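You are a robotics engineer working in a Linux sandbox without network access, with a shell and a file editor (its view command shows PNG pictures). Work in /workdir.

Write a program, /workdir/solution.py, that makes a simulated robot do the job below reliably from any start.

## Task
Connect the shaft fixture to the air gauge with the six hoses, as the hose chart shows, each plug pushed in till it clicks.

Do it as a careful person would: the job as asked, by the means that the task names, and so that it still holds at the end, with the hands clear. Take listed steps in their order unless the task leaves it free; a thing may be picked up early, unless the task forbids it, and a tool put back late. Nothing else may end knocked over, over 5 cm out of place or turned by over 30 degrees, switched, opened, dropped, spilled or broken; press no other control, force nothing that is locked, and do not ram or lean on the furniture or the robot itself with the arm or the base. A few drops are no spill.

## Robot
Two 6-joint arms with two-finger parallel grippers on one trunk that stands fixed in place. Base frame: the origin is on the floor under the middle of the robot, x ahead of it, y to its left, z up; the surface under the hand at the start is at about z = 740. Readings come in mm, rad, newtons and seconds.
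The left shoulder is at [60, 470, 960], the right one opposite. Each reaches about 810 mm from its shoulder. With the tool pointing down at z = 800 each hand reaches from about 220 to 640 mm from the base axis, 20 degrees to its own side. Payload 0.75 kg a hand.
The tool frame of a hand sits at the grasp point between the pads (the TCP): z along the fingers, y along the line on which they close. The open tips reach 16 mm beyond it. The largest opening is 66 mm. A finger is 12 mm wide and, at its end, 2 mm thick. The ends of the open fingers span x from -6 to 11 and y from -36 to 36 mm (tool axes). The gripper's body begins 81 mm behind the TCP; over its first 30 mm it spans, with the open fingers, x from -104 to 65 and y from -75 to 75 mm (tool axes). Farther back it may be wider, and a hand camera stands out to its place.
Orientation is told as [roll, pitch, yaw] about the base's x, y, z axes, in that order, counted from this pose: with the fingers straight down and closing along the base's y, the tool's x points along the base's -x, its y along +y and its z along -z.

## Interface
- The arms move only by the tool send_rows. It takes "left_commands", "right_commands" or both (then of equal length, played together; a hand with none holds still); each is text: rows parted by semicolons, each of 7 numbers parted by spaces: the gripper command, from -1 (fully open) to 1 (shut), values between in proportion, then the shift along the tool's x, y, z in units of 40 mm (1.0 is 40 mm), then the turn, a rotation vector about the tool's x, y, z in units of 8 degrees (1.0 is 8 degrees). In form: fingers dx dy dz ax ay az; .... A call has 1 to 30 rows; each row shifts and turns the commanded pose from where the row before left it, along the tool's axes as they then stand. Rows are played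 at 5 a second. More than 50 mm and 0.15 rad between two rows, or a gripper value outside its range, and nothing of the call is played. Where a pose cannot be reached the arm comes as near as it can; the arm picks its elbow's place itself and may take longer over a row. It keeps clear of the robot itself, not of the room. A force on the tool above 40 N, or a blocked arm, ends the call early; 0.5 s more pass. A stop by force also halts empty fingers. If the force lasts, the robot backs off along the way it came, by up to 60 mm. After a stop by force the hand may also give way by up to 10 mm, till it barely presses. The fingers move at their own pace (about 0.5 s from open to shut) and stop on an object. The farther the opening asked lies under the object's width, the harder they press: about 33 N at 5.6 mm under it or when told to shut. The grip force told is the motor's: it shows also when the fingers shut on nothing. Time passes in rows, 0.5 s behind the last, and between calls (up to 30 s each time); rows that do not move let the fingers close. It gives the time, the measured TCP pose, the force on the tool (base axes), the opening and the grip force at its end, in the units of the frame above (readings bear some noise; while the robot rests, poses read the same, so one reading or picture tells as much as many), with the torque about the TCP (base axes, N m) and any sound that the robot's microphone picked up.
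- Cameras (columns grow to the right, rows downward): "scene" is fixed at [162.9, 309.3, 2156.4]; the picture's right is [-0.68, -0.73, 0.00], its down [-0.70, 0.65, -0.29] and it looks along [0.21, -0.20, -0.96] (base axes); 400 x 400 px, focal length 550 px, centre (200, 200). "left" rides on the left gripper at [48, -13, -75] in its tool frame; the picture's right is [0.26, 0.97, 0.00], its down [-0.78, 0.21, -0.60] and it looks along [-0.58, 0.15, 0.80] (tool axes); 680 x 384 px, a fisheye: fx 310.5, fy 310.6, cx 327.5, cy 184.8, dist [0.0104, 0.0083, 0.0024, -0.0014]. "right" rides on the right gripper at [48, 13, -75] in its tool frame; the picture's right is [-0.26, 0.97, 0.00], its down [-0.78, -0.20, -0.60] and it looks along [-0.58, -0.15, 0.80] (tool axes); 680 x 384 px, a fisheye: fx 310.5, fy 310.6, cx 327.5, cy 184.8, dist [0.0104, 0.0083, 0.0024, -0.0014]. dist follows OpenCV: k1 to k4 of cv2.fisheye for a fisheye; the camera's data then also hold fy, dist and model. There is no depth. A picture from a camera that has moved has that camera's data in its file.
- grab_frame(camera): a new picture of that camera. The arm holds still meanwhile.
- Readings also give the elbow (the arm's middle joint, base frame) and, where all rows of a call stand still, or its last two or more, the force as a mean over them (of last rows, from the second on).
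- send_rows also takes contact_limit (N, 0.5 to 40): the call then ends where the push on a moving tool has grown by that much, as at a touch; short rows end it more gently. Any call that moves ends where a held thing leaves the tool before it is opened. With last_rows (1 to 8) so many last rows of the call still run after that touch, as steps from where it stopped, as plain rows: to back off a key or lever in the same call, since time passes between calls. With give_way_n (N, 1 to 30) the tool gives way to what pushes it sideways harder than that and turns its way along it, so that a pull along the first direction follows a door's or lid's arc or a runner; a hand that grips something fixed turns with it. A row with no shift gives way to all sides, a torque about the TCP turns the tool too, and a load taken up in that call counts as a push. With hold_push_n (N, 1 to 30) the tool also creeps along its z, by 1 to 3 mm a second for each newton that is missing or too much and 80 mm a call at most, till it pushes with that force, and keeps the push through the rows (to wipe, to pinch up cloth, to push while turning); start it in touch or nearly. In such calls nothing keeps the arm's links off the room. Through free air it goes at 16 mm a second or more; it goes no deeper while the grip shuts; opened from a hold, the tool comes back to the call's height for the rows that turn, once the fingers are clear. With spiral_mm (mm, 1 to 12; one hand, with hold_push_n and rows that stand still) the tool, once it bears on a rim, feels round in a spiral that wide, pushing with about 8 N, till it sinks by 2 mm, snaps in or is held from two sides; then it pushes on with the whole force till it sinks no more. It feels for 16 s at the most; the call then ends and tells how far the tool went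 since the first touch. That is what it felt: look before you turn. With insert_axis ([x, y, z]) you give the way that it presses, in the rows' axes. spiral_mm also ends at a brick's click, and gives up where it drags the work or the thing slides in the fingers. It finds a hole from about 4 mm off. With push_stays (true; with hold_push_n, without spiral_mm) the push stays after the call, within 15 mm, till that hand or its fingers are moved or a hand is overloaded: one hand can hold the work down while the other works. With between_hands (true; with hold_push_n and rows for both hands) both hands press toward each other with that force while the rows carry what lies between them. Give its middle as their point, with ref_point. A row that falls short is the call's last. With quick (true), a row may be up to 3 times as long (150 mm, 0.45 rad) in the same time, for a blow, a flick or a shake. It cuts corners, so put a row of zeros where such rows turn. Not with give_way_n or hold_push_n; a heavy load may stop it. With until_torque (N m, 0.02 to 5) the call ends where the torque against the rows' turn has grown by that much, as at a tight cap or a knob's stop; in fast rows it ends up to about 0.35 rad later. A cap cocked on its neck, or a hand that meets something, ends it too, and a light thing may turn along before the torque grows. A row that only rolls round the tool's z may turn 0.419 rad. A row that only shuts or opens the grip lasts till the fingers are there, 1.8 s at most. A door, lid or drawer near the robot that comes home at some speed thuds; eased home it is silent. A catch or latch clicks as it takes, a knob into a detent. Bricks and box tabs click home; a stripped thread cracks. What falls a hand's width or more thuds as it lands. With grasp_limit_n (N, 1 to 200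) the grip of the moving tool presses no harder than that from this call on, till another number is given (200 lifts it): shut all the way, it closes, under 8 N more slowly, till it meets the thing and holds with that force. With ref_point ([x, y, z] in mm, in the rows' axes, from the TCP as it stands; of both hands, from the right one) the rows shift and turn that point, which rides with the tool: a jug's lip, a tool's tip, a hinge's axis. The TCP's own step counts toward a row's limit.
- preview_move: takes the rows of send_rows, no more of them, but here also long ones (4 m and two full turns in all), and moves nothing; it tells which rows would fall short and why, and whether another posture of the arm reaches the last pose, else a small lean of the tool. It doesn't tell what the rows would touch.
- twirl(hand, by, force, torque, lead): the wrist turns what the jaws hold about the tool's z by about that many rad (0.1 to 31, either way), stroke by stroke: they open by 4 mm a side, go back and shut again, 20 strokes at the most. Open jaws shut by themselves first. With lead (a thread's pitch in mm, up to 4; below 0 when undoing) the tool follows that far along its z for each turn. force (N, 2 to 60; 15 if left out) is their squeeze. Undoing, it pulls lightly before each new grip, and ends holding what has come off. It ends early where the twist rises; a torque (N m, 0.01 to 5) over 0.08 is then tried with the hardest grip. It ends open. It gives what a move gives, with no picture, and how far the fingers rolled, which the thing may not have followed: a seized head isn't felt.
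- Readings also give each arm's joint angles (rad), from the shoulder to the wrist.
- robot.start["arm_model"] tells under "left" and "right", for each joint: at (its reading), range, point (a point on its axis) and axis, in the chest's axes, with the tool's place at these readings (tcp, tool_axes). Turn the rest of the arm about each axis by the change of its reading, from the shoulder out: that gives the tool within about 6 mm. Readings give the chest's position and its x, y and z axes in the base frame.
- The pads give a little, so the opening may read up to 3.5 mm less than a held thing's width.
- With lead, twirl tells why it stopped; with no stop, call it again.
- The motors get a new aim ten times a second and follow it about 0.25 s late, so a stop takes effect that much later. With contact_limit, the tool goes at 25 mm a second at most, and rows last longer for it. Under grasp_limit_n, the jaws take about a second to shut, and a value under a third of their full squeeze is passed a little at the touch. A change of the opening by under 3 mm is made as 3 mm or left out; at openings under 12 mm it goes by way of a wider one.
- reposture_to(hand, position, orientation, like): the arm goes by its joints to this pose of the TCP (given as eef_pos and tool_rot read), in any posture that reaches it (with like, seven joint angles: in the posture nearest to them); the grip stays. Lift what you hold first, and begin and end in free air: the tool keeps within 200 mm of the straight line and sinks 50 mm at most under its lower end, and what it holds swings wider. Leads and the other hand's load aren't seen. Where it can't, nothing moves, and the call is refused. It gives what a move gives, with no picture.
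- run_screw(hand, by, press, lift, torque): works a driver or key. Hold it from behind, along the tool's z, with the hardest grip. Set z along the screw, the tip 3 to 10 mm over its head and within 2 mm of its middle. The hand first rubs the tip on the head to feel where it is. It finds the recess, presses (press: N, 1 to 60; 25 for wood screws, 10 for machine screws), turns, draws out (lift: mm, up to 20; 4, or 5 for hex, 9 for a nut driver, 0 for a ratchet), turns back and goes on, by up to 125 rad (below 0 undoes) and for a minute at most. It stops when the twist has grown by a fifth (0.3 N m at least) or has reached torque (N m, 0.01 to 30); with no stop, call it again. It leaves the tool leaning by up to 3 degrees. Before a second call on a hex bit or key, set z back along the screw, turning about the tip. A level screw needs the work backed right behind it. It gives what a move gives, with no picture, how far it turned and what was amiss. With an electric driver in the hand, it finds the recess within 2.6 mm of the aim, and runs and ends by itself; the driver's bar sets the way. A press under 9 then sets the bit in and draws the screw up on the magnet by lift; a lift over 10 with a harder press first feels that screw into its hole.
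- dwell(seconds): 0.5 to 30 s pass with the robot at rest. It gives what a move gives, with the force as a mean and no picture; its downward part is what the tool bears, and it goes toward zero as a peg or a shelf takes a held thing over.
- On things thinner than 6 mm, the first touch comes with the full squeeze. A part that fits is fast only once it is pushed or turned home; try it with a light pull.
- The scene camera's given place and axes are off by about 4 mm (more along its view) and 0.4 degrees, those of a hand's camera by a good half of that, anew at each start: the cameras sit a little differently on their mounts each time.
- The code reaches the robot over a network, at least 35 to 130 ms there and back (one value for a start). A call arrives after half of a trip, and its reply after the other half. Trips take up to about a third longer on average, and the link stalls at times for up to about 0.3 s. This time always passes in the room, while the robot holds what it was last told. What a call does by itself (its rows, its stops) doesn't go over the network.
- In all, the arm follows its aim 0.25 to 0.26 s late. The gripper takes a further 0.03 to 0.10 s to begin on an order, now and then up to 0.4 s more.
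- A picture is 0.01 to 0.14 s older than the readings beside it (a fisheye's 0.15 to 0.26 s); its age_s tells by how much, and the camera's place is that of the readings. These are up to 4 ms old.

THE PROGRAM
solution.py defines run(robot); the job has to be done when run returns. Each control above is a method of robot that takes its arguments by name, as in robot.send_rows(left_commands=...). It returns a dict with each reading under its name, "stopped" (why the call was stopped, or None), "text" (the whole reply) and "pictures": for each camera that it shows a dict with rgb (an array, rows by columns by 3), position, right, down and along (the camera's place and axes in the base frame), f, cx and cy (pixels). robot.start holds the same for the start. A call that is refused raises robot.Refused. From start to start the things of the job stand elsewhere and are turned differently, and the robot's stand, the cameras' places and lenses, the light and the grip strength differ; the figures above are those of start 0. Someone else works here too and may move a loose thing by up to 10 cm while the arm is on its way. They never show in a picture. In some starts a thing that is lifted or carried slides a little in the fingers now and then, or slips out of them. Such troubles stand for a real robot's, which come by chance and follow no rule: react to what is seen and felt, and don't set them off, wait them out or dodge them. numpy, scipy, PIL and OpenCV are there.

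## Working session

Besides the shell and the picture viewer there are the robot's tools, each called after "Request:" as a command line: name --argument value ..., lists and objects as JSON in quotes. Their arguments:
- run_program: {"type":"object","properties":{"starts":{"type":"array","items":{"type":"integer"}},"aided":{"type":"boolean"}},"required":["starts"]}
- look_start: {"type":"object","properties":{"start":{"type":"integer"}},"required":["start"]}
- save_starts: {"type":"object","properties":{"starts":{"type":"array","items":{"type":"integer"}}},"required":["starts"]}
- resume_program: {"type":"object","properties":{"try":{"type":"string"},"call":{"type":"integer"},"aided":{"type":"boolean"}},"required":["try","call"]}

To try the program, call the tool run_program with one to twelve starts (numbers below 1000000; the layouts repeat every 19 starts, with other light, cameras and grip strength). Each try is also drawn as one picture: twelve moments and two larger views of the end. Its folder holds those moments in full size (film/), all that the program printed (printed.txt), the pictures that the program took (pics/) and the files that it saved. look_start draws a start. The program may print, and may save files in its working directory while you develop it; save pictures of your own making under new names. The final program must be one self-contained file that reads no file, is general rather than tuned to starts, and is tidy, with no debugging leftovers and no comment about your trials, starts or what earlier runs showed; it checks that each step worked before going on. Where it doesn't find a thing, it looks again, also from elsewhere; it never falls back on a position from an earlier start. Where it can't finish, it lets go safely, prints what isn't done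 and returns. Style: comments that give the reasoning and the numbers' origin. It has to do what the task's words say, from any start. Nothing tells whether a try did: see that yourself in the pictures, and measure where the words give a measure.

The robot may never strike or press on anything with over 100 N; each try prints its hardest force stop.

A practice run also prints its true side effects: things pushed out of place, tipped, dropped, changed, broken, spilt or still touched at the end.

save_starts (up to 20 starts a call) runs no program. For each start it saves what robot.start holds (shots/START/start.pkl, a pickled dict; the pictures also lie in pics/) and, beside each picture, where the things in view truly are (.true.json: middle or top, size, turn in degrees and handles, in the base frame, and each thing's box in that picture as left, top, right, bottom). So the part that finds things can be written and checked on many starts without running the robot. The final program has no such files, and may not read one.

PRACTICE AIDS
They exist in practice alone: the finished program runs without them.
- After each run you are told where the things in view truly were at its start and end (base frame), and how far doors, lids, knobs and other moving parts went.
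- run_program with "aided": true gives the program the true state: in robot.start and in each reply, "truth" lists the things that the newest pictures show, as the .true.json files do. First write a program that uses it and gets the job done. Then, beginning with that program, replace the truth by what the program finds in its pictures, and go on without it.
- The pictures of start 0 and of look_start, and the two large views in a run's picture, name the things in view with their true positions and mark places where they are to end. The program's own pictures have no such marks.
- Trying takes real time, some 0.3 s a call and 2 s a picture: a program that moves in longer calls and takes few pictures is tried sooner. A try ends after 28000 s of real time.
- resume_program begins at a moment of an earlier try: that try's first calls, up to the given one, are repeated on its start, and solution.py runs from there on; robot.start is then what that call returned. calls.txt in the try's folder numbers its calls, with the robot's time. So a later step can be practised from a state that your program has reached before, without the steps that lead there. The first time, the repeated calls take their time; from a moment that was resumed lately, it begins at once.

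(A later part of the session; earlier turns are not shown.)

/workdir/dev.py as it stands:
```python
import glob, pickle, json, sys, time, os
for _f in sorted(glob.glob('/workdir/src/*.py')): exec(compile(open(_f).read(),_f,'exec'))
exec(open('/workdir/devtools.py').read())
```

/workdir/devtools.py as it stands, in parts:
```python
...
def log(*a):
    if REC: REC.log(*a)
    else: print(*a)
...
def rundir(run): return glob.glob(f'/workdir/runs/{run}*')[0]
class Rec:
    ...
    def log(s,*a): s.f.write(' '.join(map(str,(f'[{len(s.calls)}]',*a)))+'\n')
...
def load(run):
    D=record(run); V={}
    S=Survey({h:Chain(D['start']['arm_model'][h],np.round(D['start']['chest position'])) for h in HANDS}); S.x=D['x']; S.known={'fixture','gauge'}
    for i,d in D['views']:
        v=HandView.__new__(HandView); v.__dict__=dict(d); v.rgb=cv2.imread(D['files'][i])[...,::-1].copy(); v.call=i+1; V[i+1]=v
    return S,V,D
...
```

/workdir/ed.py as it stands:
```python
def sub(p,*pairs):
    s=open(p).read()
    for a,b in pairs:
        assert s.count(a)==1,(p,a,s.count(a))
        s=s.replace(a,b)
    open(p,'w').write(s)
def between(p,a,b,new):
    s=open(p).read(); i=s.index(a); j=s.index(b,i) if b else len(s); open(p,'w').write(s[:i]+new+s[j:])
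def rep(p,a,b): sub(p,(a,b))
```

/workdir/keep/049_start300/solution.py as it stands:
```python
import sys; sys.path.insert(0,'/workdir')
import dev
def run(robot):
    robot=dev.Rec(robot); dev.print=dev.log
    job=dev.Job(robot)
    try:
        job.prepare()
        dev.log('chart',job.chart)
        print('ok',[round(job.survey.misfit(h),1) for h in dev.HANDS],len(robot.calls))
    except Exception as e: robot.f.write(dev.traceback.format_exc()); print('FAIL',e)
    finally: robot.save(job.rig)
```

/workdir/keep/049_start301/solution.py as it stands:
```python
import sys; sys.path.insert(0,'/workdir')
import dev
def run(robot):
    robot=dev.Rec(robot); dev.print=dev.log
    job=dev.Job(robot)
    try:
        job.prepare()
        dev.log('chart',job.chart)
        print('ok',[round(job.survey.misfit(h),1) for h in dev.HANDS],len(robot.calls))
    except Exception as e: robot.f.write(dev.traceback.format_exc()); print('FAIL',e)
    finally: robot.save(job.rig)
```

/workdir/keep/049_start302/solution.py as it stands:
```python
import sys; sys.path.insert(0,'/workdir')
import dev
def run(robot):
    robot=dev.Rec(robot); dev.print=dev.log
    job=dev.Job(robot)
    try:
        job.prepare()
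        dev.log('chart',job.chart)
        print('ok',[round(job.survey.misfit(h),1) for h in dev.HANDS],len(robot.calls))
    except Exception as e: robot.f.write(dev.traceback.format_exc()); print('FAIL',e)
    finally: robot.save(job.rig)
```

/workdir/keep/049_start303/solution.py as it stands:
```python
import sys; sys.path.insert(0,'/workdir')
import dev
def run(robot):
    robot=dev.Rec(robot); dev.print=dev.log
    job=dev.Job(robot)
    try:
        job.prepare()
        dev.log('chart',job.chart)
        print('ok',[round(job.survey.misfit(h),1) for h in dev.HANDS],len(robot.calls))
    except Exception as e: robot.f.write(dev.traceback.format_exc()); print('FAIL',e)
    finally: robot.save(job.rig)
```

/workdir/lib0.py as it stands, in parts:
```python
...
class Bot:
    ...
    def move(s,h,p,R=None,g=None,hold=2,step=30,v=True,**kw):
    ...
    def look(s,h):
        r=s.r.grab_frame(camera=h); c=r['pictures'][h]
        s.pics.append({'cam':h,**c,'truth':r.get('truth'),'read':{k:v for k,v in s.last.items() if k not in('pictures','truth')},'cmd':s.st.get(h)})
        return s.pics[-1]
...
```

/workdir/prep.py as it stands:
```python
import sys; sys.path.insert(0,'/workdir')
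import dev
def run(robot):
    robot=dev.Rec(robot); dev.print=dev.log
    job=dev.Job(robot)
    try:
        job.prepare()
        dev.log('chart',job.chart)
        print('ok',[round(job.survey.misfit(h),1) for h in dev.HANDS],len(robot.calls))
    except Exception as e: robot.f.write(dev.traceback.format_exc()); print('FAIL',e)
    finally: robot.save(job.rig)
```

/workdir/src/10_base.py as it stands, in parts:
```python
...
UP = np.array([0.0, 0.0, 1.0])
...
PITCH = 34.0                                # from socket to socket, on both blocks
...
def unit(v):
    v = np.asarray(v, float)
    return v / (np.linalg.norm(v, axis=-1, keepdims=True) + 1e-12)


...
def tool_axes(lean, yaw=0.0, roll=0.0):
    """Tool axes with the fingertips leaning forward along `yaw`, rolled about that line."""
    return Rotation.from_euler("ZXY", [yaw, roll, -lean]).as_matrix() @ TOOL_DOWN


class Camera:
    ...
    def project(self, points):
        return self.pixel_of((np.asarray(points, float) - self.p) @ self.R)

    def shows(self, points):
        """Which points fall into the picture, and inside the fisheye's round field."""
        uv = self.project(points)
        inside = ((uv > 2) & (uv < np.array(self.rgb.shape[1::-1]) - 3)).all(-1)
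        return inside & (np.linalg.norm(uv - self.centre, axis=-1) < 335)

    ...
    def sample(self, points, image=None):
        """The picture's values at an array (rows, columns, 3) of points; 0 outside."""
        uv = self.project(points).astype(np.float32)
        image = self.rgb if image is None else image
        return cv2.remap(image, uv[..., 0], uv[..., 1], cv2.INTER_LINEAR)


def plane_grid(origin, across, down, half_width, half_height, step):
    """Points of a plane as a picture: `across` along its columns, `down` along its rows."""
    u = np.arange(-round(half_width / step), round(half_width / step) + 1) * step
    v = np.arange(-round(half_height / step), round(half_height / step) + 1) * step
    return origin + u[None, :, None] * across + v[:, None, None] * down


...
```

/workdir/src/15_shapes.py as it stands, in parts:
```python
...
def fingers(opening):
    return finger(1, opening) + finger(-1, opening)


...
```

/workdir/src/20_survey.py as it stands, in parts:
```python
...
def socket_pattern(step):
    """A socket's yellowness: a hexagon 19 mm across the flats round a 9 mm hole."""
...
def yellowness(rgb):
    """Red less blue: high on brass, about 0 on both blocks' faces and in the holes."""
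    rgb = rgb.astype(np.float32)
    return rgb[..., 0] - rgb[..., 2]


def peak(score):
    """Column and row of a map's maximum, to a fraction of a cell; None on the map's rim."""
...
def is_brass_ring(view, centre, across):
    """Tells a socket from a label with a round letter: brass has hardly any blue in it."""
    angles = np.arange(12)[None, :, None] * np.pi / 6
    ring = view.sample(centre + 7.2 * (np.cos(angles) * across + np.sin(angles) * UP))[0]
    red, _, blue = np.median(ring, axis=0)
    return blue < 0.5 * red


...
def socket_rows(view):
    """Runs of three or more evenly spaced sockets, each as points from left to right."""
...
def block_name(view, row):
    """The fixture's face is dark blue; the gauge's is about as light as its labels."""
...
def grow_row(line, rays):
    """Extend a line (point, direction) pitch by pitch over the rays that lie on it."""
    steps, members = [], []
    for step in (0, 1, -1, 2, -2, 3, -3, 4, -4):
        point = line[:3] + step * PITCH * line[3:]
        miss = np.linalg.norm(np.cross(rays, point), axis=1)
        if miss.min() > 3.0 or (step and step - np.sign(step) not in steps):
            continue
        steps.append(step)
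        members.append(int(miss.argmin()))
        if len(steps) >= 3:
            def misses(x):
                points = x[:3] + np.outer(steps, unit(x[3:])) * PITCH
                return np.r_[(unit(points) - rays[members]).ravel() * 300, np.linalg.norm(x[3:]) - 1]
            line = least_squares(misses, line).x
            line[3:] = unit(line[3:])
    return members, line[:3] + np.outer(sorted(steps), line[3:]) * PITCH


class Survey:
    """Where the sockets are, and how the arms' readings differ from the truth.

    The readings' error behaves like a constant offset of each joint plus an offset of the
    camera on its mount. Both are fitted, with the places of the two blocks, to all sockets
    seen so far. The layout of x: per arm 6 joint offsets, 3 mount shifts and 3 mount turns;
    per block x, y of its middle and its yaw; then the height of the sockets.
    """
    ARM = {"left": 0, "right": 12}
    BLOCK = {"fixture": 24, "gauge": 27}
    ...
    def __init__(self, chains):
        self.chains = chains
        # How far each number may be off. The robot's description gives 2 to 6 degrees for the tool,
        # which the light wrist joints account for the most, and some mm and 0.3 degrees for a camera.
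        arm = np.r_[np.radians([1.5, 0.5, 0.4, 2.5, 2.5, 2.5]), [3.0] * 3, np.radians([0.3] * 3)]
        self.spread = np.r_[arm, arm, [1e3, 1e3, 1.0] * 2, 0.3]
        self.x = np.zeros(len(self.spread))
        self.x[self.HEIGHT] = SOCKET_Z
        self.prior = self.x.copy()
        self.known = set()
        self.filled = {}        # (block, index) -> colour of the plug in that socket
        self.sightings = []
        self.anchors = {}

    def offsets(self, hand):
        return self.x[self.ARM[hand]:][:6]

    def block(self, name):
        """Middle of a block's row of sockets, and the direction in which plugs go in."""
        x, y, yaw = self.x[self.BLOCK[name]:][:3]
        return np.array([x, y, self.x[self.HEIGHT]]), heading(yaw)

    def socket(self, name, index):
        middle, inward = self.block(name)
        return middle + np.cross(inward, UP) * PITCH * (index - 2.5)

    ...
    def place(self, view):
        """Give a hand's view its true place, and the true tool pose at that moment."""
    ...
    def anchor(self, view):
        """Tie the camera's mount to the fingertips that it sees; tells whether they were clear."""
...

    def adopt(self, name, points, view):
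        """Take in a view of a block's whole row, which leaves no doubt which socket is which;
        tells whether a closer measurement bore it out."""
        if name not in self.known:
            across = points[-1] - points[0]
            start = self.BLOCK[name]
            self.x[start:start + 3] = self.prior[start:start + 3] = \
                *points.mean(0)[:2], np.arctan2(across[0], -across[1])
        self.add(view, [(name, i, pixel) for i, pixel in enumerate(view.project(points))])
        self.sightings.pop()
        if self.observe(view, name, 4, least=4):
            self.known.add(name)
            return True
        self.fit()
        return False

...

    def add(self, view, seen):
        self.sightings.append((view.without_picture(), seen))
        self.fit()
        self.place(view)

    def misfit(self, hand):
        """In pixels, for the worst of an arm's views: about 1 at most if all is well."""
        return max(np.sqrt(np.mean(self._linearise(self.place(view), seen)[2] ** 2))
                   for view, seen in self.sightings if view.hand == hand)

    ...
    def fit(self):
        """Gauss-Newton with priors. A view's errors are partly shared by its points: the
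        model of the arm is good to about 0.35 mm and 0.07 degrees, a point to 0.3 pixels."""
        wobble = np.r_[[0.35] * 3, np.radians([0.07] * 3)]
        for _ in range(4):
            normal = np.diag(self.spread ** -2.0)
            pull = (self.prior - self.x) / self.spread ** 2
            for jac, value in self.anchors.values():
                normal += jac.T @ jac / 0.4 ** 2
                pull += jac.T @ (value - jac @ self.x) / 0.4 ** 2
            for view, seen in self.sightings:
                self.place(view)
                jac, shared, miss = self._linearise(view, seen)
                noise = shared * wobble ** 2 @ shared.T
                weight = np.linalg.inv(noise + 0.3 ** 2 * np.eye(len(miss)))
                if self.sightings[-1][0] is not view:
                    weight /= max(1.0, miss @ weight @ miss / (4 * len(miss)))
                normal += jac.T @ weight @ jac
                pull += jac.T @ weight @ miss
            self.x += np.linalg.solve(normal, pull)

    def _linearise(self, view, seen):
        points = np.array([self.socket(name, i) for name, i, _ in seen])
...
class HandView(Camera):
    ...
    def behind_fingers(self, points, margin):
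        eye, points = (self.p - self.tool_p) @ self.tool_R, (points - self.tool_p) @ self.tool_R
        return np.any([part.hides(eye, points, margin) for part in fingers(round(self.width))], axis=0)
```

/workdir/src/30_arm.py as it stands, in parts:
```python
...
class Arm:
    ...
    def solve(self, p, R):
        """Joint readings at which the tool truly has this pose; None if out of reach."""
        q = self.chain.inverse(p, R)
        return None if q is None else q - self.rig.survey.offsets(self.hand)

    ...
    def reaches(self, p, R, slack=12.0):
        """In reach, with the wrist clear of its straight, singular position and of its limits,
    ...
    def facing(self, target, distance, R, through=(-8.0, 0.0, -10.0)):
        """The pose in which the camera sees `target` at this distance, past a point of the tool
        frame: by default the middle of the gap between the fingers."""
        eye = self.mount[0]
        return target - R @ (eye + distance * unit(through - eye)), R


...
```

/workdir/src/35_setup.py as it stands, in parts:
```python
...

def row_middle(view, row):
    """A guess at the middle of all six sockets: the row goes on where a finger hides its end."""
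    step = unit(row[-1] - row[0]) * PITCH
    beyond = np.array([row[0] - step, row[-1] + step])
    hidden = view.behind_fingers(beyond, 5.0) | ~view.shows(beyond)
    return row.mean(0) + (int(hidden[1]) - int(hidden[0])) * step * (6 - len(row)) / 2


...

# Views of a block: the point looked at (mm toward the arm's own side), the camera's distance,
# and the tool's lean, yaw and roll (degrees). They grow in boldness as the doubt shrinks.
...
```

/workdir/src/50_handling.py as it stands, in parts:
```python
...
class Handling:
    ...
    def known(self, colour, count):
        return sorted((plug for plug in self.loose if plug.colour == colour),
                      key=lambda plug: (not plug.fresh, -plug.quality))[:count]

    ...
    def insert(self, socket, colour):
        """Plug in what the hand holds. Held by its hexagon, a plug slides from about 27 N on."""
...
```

```bash
cd /workdir && cat > /tmp/e.py <<'EOF'
import sys; sys.path.insert(0,'/workdir')
from ed import *
p='src/20_survey.py'
sub(p,("if miss.min() > 3.0 or","if miss.min() > PITCH / 6 or"),
("""        self.prior = self.x.copy()
""","""        self.prior = self.x.copy()
        self.doubt = np.diag(self.spread ** 2)
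"""),
("""            self.x += np.linalg.solve(normal, pull)
""","""            self.x += np.linalg.solve(normal, pull)
        self.doubt = np.linalg.inv(normal)
"""),
('''class Survey:
''','''def ends_in_view(view, row):
    """For both ends of a run of sockets, whether one more socket would be in plain view."""
    step = unit(row[-1] - row[0])
    beyond = np.array([row[0] - PITCH * step, row[-1] + PITCH * step])
    rims = beyond[:, None] + 12 * np.array([step, -step, UP, -UP])
    return (view.shows(rims) & ~view.behind_fingers(rims, 1.0)).all(axis=1)


class Survey:
'''))
between(p,"    def adopt(","    def add(",'''    def adopt(self, name, points, view, first=0):
        """Take in a view of a run of sockets, of which `first` is the left one's index; tells
        whether a closer measurement bore it out. The first run of a block is its whole row."""
        if name not in self.known:
            across = points[-1] - points[0]
            start = self.BLOCK[name]
            self.x[start:start + 3] = self.prior[start:start + 3] = \\
                *points.mean(0)[:2], np.arctan2(across[0], -across[1])
        self.add(view, [(name, i, pixel) for i, pixel in enumerate(view.project(points), first)])
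        self.sightings.pop()
        if self.observe(view, name, 4, least=max(2, len(points) - 2)):
            self.known.add(name)
            return True
        self.fit()
        return False

    def run_on(self, view, name):
        """The longest run of sockets near a block's expected row, as points on its face."""
        (middle, inward), pattern = self.block(name), socket_pattern(1.0)
        across, rim = np.cross(inward, UP), len(pattern) // 2
        grid = plane_grid(middle, across, -UP, 4.5 * PITCH + rim, PITCH + rim, 1.0)
        score = cv2.matchTemplate(view.sample(grid, yellowness(view.rgb)), pattern, cv2.TM_CCOEFF_NORMED)
        spots = grid[rim:-rim, rim:-rim][(score == cv2.dilate(score, np.ones((21, 21)))) & (score > 0.72)]
        runs = [[]]
        for spot in sorted(spots, key=across.dot):
            if is_brass_ring(view, spot, across):
                before = [run for run in runs if not run or np.linalg.norm(run[-1] + PITCH * across - spot) < 6]
                runs.append(max(before, key=len) + [spot])
        return np.array(max(runs, key=len))

    def recognise(self, view, name):
        """Take in a further view of a block, if it is clear which socket is which. At first the
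        row may show more than a pitch from its place, and the fingers may hide both its ends.
        A numbering costs the square of its miss, in units of the fit's own doubt, and 25 (five
        such units) for a socket that it calls for where there plainly is none."""
        run = self.run_on(self.place(view), name)
        if not 2 <= len(run) <= 6:
            return False
        costs, spare = [], 6 - len(run)
        for first in range(spare + 1):
            seen = [(name, i, pixel) for i, pixel in enumerate(view.project(run), first)]
            jac, _, miss = self._linearise(view, seen)
            costs.append(miss @ np.linalg.solve(jac @ self.doubt @ jac.T + 3.0 ** 2 * np.eye(len(miss)), miss)
                         + 25 * np.sum(ends_in_view(view, run) & [first > 0, first < spare]))
        best, rival = sorted(costs + [np.inf])[:2]
        log("calib", len(run), np.round(costs, 1))
        return best < 20 and rival > best + 10 and self.adopt(name, run, view, costs.index(best))

    def measure(self, view, name, index, reach):
        """Pixel of a socket, sought within `reach` mm of where it should be; None if hidden."""
        inward, step = self.block(name)[1], 0.5
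        centre = self.socket(name, index)
        if unit(centre - view.p) @ inward < 0.55:
            return None
        pattern = socket_pattern(step)
        across = np.cross(inward, UP)
        flat = view.sample(plane_grid(centre, across, -UP, 13 + reach, 13 + reach, step), yellowness(view.rgb))
        score = cv2.matchTemplate(flat, pattern, cv2.TM_CCOEFF_NORMED)
        spot = peak(score)
        if spot is None or score.max() < 0.8:
            return None
        u, v = (spot - (len(score) - 1) / 2) * step
        return view.project(centre + u * across - v * UP)

    def observe(self, view, name, reach, least=1):
        """Add the empty sockets of a block that a view shows; tells whether there were enough."""
        seen = [(name, i, self.measure(view, name, i, reach)) for i in range(6) if (name, i) not in self.filled]
        seen = [s for s in seen if s[2] is not None]
        if len(seen) >= least:
            self.add(view, seen)
        return len(seen) >= least

''')
p='src/35_setup.py'
between(p,"def row_middle(","# Views of a block",'''def view_of(arm, target, distance, lean, yaw, roll, **sight):
    """Look at a point, leaning less if the wrist would be too straight; None if out of reach.
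    The angles are the left arm's, in degrees."""
    for less in (0, 4, 8):
        R = tool_axes(*np.radians([lean - less, arm.side * yaw, arm.side * roll]))
        pose = arm.facing(target, distance, R, **sight)
        if arm.reaches(*pose):
            arm.move(pose, rest=3)
            return arm.look()
    return None


def row_middle(view, row):
    """A guess at the middle of all six sockets: the row goes on where a finger hides its end."""
    left, right = ends_in_view(view, row).astype(int)
    return row.mean(0) + (left - right) * unit(row[-1] - row[0]) * PITCH * (6 - len(row)) / 2


def sight_whole_row(arm, name, middle):
    """Find a view that has all six sockets of a block between the fingers."""
    for shift in (0, 0, 0, 20, -20, 50, -50):
        view = view_of(arm, middle + [0, shift, 0], 300, 28, -8, 0, through=(-15.0, 0.0, -20.0))
        rows = [row for row in socket_rows(view) if block_name(view, row) == name] if view else []
        if rows and len(rows[0]) == 6 and arm.rig.survey.adopt(name, rows[0], view):
            return True
        if rows and not shift:
            middle = row_middle(view, rows[0])
    return False


def calibrate_on(arm, name, views):
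    """Look at a block from different sides; each view narrows down the arm's offsets. A view
    that leaves doubt which socket is which waits for the others. Tells whether most of the
    views were of use and all agree."""
    survey, waiting, taken = arm.rig.survey, [], 0
    for along, *stance in views:
        middle, inward = survey.block(name)
        view = view_of(arm, middle + np.cross(UP, inward) * arm.side * along, *stance)
        if view:
            taken += 1
            waiting = [each for each in [view] + waiting if not survey.recognise(each, name)]
    log("note", "calibrated", arm.hand, name, taken, len(waiting), round(survey.misfit(arm.hand), 1))
    return taken - len(waiting) >= len(views) / 2 and survey.misfit(arm.hand) < 2.5


''')
EOF
python /tmp/e.py && cat > t84.py <<'EOF'
# offline: feed the recorded views to the new recogniser, with the readings offset further at random
from dev import *
import dev
dev.log=lambda *a:L.append(a)
rng=np.random.default_rng(0)
for run in sys.argv[1:]:
    T,V,D=load(run)
    calls=sorted({int(l.split(']')[0][1:]) for l in open(rundir(run)+'/out.txt') if ' calib ' in l})
    groups=[]
    for c in calls:
        if groups and c-groups[-1][-1]<=2: groups[-1].append(c)
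        else: groups.append([c])
    for g in groups:
        if len(g)<3: continue
        S=Survey(T.chains); hand=V[g[0]].hand
        S.anchor(S.place(next(v for v in V.values() if v.hand==hand)))
        v=S.place(V[g[0]-2]); r=socket_rows(v)[0]; name=block_name(v,r); assert len(r)==6; assert S.adopt(name,r,v)
        waiting=[]; L=[]
        for c in g: waiting=[e for e in [V[c]]+waiting if not S.recognise(e,name)]
        print(run,hand,name,'wait',len(waiting),'misfit',round(S.misfit(hand),1),S.block(name)[0]-T.block(name)[0],' '.join(str(np.round(l[2]).astype(int).tolist()) for l in L))
EOF
python t84.py $(cd runs; ls -d 049*)
```

```text
049_start300 left fixture wait 0 misfit 0.5 [-13.65 -14.28  -0.12] [1, 68] [1] [0, 908, 3711] [0, 909, 3709, 8318] [0, 1663, 6487, 13473] [6634, 1707, 0, 1531]
049_start300 right fixture wait 0 misfit 0.3 [ 3.82 -3.33 -0.12] [50, 0] [0] [7139, 3109, 761, 1] [12861, 6115, 1553, 0] [4246, 1176, 0, 1209, 4442]
049_start301 left fixture wait 0 misfit 0.4 [-9.47 -9.53 -0.14] [1, 65] [0] [0, 949, 3833] [0, 927, 3778, 8448] [0, 1673, 6507, 13497] [6575, 1685, 0, 1568]
049_start301 right gauge wait 0 misfit 0.5 [  7.8  -14.27  -0.07] [17, 2] [0] [3788, 1008, 1] [9220, 6149, 3180, 913, 0] [3652, 1031, 0, 1143, 4308]
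049_start301 right fixture wait 0 misfit 0.3 [ 14.49 -14.67  -0.1 ] [54, 1] [0] [7029, 3026, 715, 1] [12643, 6001, 1522, 0] [1515, 0, 1705, 6672]
049_start302 left fixture wait 0 misfit 0.5 [6.93 7.61 0.  ] [1, 40] [0] [0, 946, 3808] [0, 942, 3864, 8751] [0, 1656, 6422, 13292] [4500, 1215, 0, 1162, 4167]
049_start302 right gauge wait 0 misfit 0.5 [-2.91  6.2   0.  ] [1, 28] [0, 574] [4017, 975, 0] [8058, 3629, 918, 1] [13013, 6315, 1639, 0] [4118, 1151, 0, 1212, 4511]
049_start303 left fixture wait 0 misfit 0.4 [0.59 0.45 0.25] [0, 54] [1] [1, 891, 3702] [1, 870, 3663, 8321] [0, 1628, 6324, 13096] [4576, 1241, 0, 1191, 4265]
049_start303 right gauge wait 0 misfit 0.5 [-3.27  5.27  0.19] [1, 34] [1, 584] [4046, 993, 0] [8100, 3614, 890, 0] [13098, 6367, 1668, 1] [4012, 1127, 0, 1208, 4531]
049_start304 left fixture wait 0 misfit 0.2 [ 9.37 10.29 -0.04] [0, 45] [1] [0, 914, 3690] [0, 899, 3681, 8326] [0, 1563, 6112, 12760] [6250, 1595, 0, 1422]
049_start304 right gauge wait 0 misfit 0.6 [-5.37 10.08 -0.02] [3, 41] [0, 700] [1148, 0] [8163, 3632, 894, 1] [13104, 6343, 1643, 0] [4086, 1147, 0, 1221, 4574]
049_start305 left fixture wait 0 misfit 0.6 [-0.38 -0.77 -0.32] [53, 1, 58] [555, 0] [1, 943, 3779] [0, 939, 3812, 8578] [1, 1676, 6464, 13358] [6629, 1700, 0, 1514]
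049_start305 right gauge wait 0 misfit 0.4 [-2.84  8.16 -0.22] [32, 0, 36] [1, 516] [4067, 1000, 1] [7904, 3510, 841, 1] [13089, 6339, 1640, 0] [3902, 1101, 0, 1190, 4488]
049_start87 left fixture wait 0 misfit 0.5 [15.   17.02  0.02] [2, 45] [1] [1, 896, 3697] [0, 963, 3948, 8906] [0, 1644, 6363, 13159] [6677, 1677, 0, 1502]
049_start87 right gauge wait 0 misfit 0.5 [-4.62  8.54  0.03] [6, 50] [0, 685] [981, 0, 846] [3724, 901, 0] [13259, 6433, 1674, 1] [4173, 1168, 0, 1222, 4542]
049_start87 right gauge wait 0 misfit 0.7 [-4.72  8.27  0.03] [6, 50] [1] [4180, 1022, 0] [8081, 3597, 882, 0] [13621, 6616, 1726, 1] [4090, 1144, 0, 1211, 4515]
049_start92 left fixture wait 0 misfit 0.3 [-9.51 -9.39 -0.1 ] [1, 75] [1] [0, 934, 3753] [0, 919, 3766, 8457] [0, 1647, 6419, 13306] [6544, 1681, 0, 1506]
049_start92 right gauge wait 0 misfit 0.7 [  7.74 -14.17  -0.04] [16, 2] [0] [6396, 3060, 798, 0] [8757, 5791, 2959, 825, 1] [1259, 1, 1334, 5540]
049_start92 right fixture wait 0 misfit 0.2 [ 14.67 -14.85  -0.08] [44, 1] [0, 617] [7111, 3084, 747, 0] [12340, 5878, 1497, 0] [1452, 0, 1627, 6363]
```

```bash
cd /workdir && cat > t85.py <<'EOF'
from dev import *
import dev
dev.log=lambda *a:L.append(a)
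run=sys.argv[1]
rng=np.random.default_rng(int(run[9:]))
T,V,D=load(run)
calls=sorted({int(l.split(']')[0][1:]) for l in open(rundir(run)+'/out.txt') if ' calib ' in l})
groups=[]
for c in calls:
    if groups and c-groups[-1][-1]<=2: groups[-1].append(c)
    else: groups.append([c])
n=bad=norow=0
for g in groups:
    if len(g)<3: continue
    for k in range(15):
        S=Survey(T.chains); hand=V[g[0]].hand; a=S.ARM[hand]
        e=np.clip(rng.normal(size=6)*1.3,-2.8,2.8)*S.spread[:6]
        S.x[a:a+6]=S.prior[a:a+6]=T.x[a:a+6]+e
        S.anchor(S.place(next(v for v in V.values() if v.hand==hand)))
        v=S.place(V[g[0]-2]); r=socket_rows(v); n+=1
        if not r or len(r[0])!=6 or not S.adopt(block_name(v,r[0]),r[0],v): norow+=1; print('norow',[len(x) for x in r],np.degrees(e)); continue
        name=block_name(v,r[0]); name=list(S.known)[0]
        waiting=[]; L=[]
        for c in g: waiting=[e for e in [V[c]]+waiting if not S.recognise(e,name)]
        if waiting or S.misfit(hand)>1.5:
            bad+=1; print(run,hand,name,np.degrees(e),'wait',len(waiting),'misfit',round(S.misfit(hand),1),' '.join(str(np.round(l[2]).astype(int).tolist()) for l in L[:6]))
print(run,n,'norow',norow,'bad',bad)
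EOF
nproc; export OMP_NUM_THREADS=1; cd runs; ls -d 049* > /tmp/l; cd ..; time xargs -P4 -n1 python t85.py < /tmp/l
```

```text
2
049_start302 30 norow 0 bad 0
049_start300 30 norow 0 bad 0
049_start303 30 norow 0 bad 0
049_start301 45 norow 0 bad 0
049_start304 30 norow 0 bad 0
049_start305 30 norow 0 bad 0
049_start87 45 norow 0 bad 0
049_start92 45 norow 0 bad 0
real	0m54.913s
user	1m42.922s
sys	0m3.501s
```

```bash
cd /workdir && sed -i 's/\[round(job.survey.misfit(h),1) for/[round(float(job.survey.misfit(h)),1) for/' prep.py && cp prep.py solution.py
```

```text
(no output)
```

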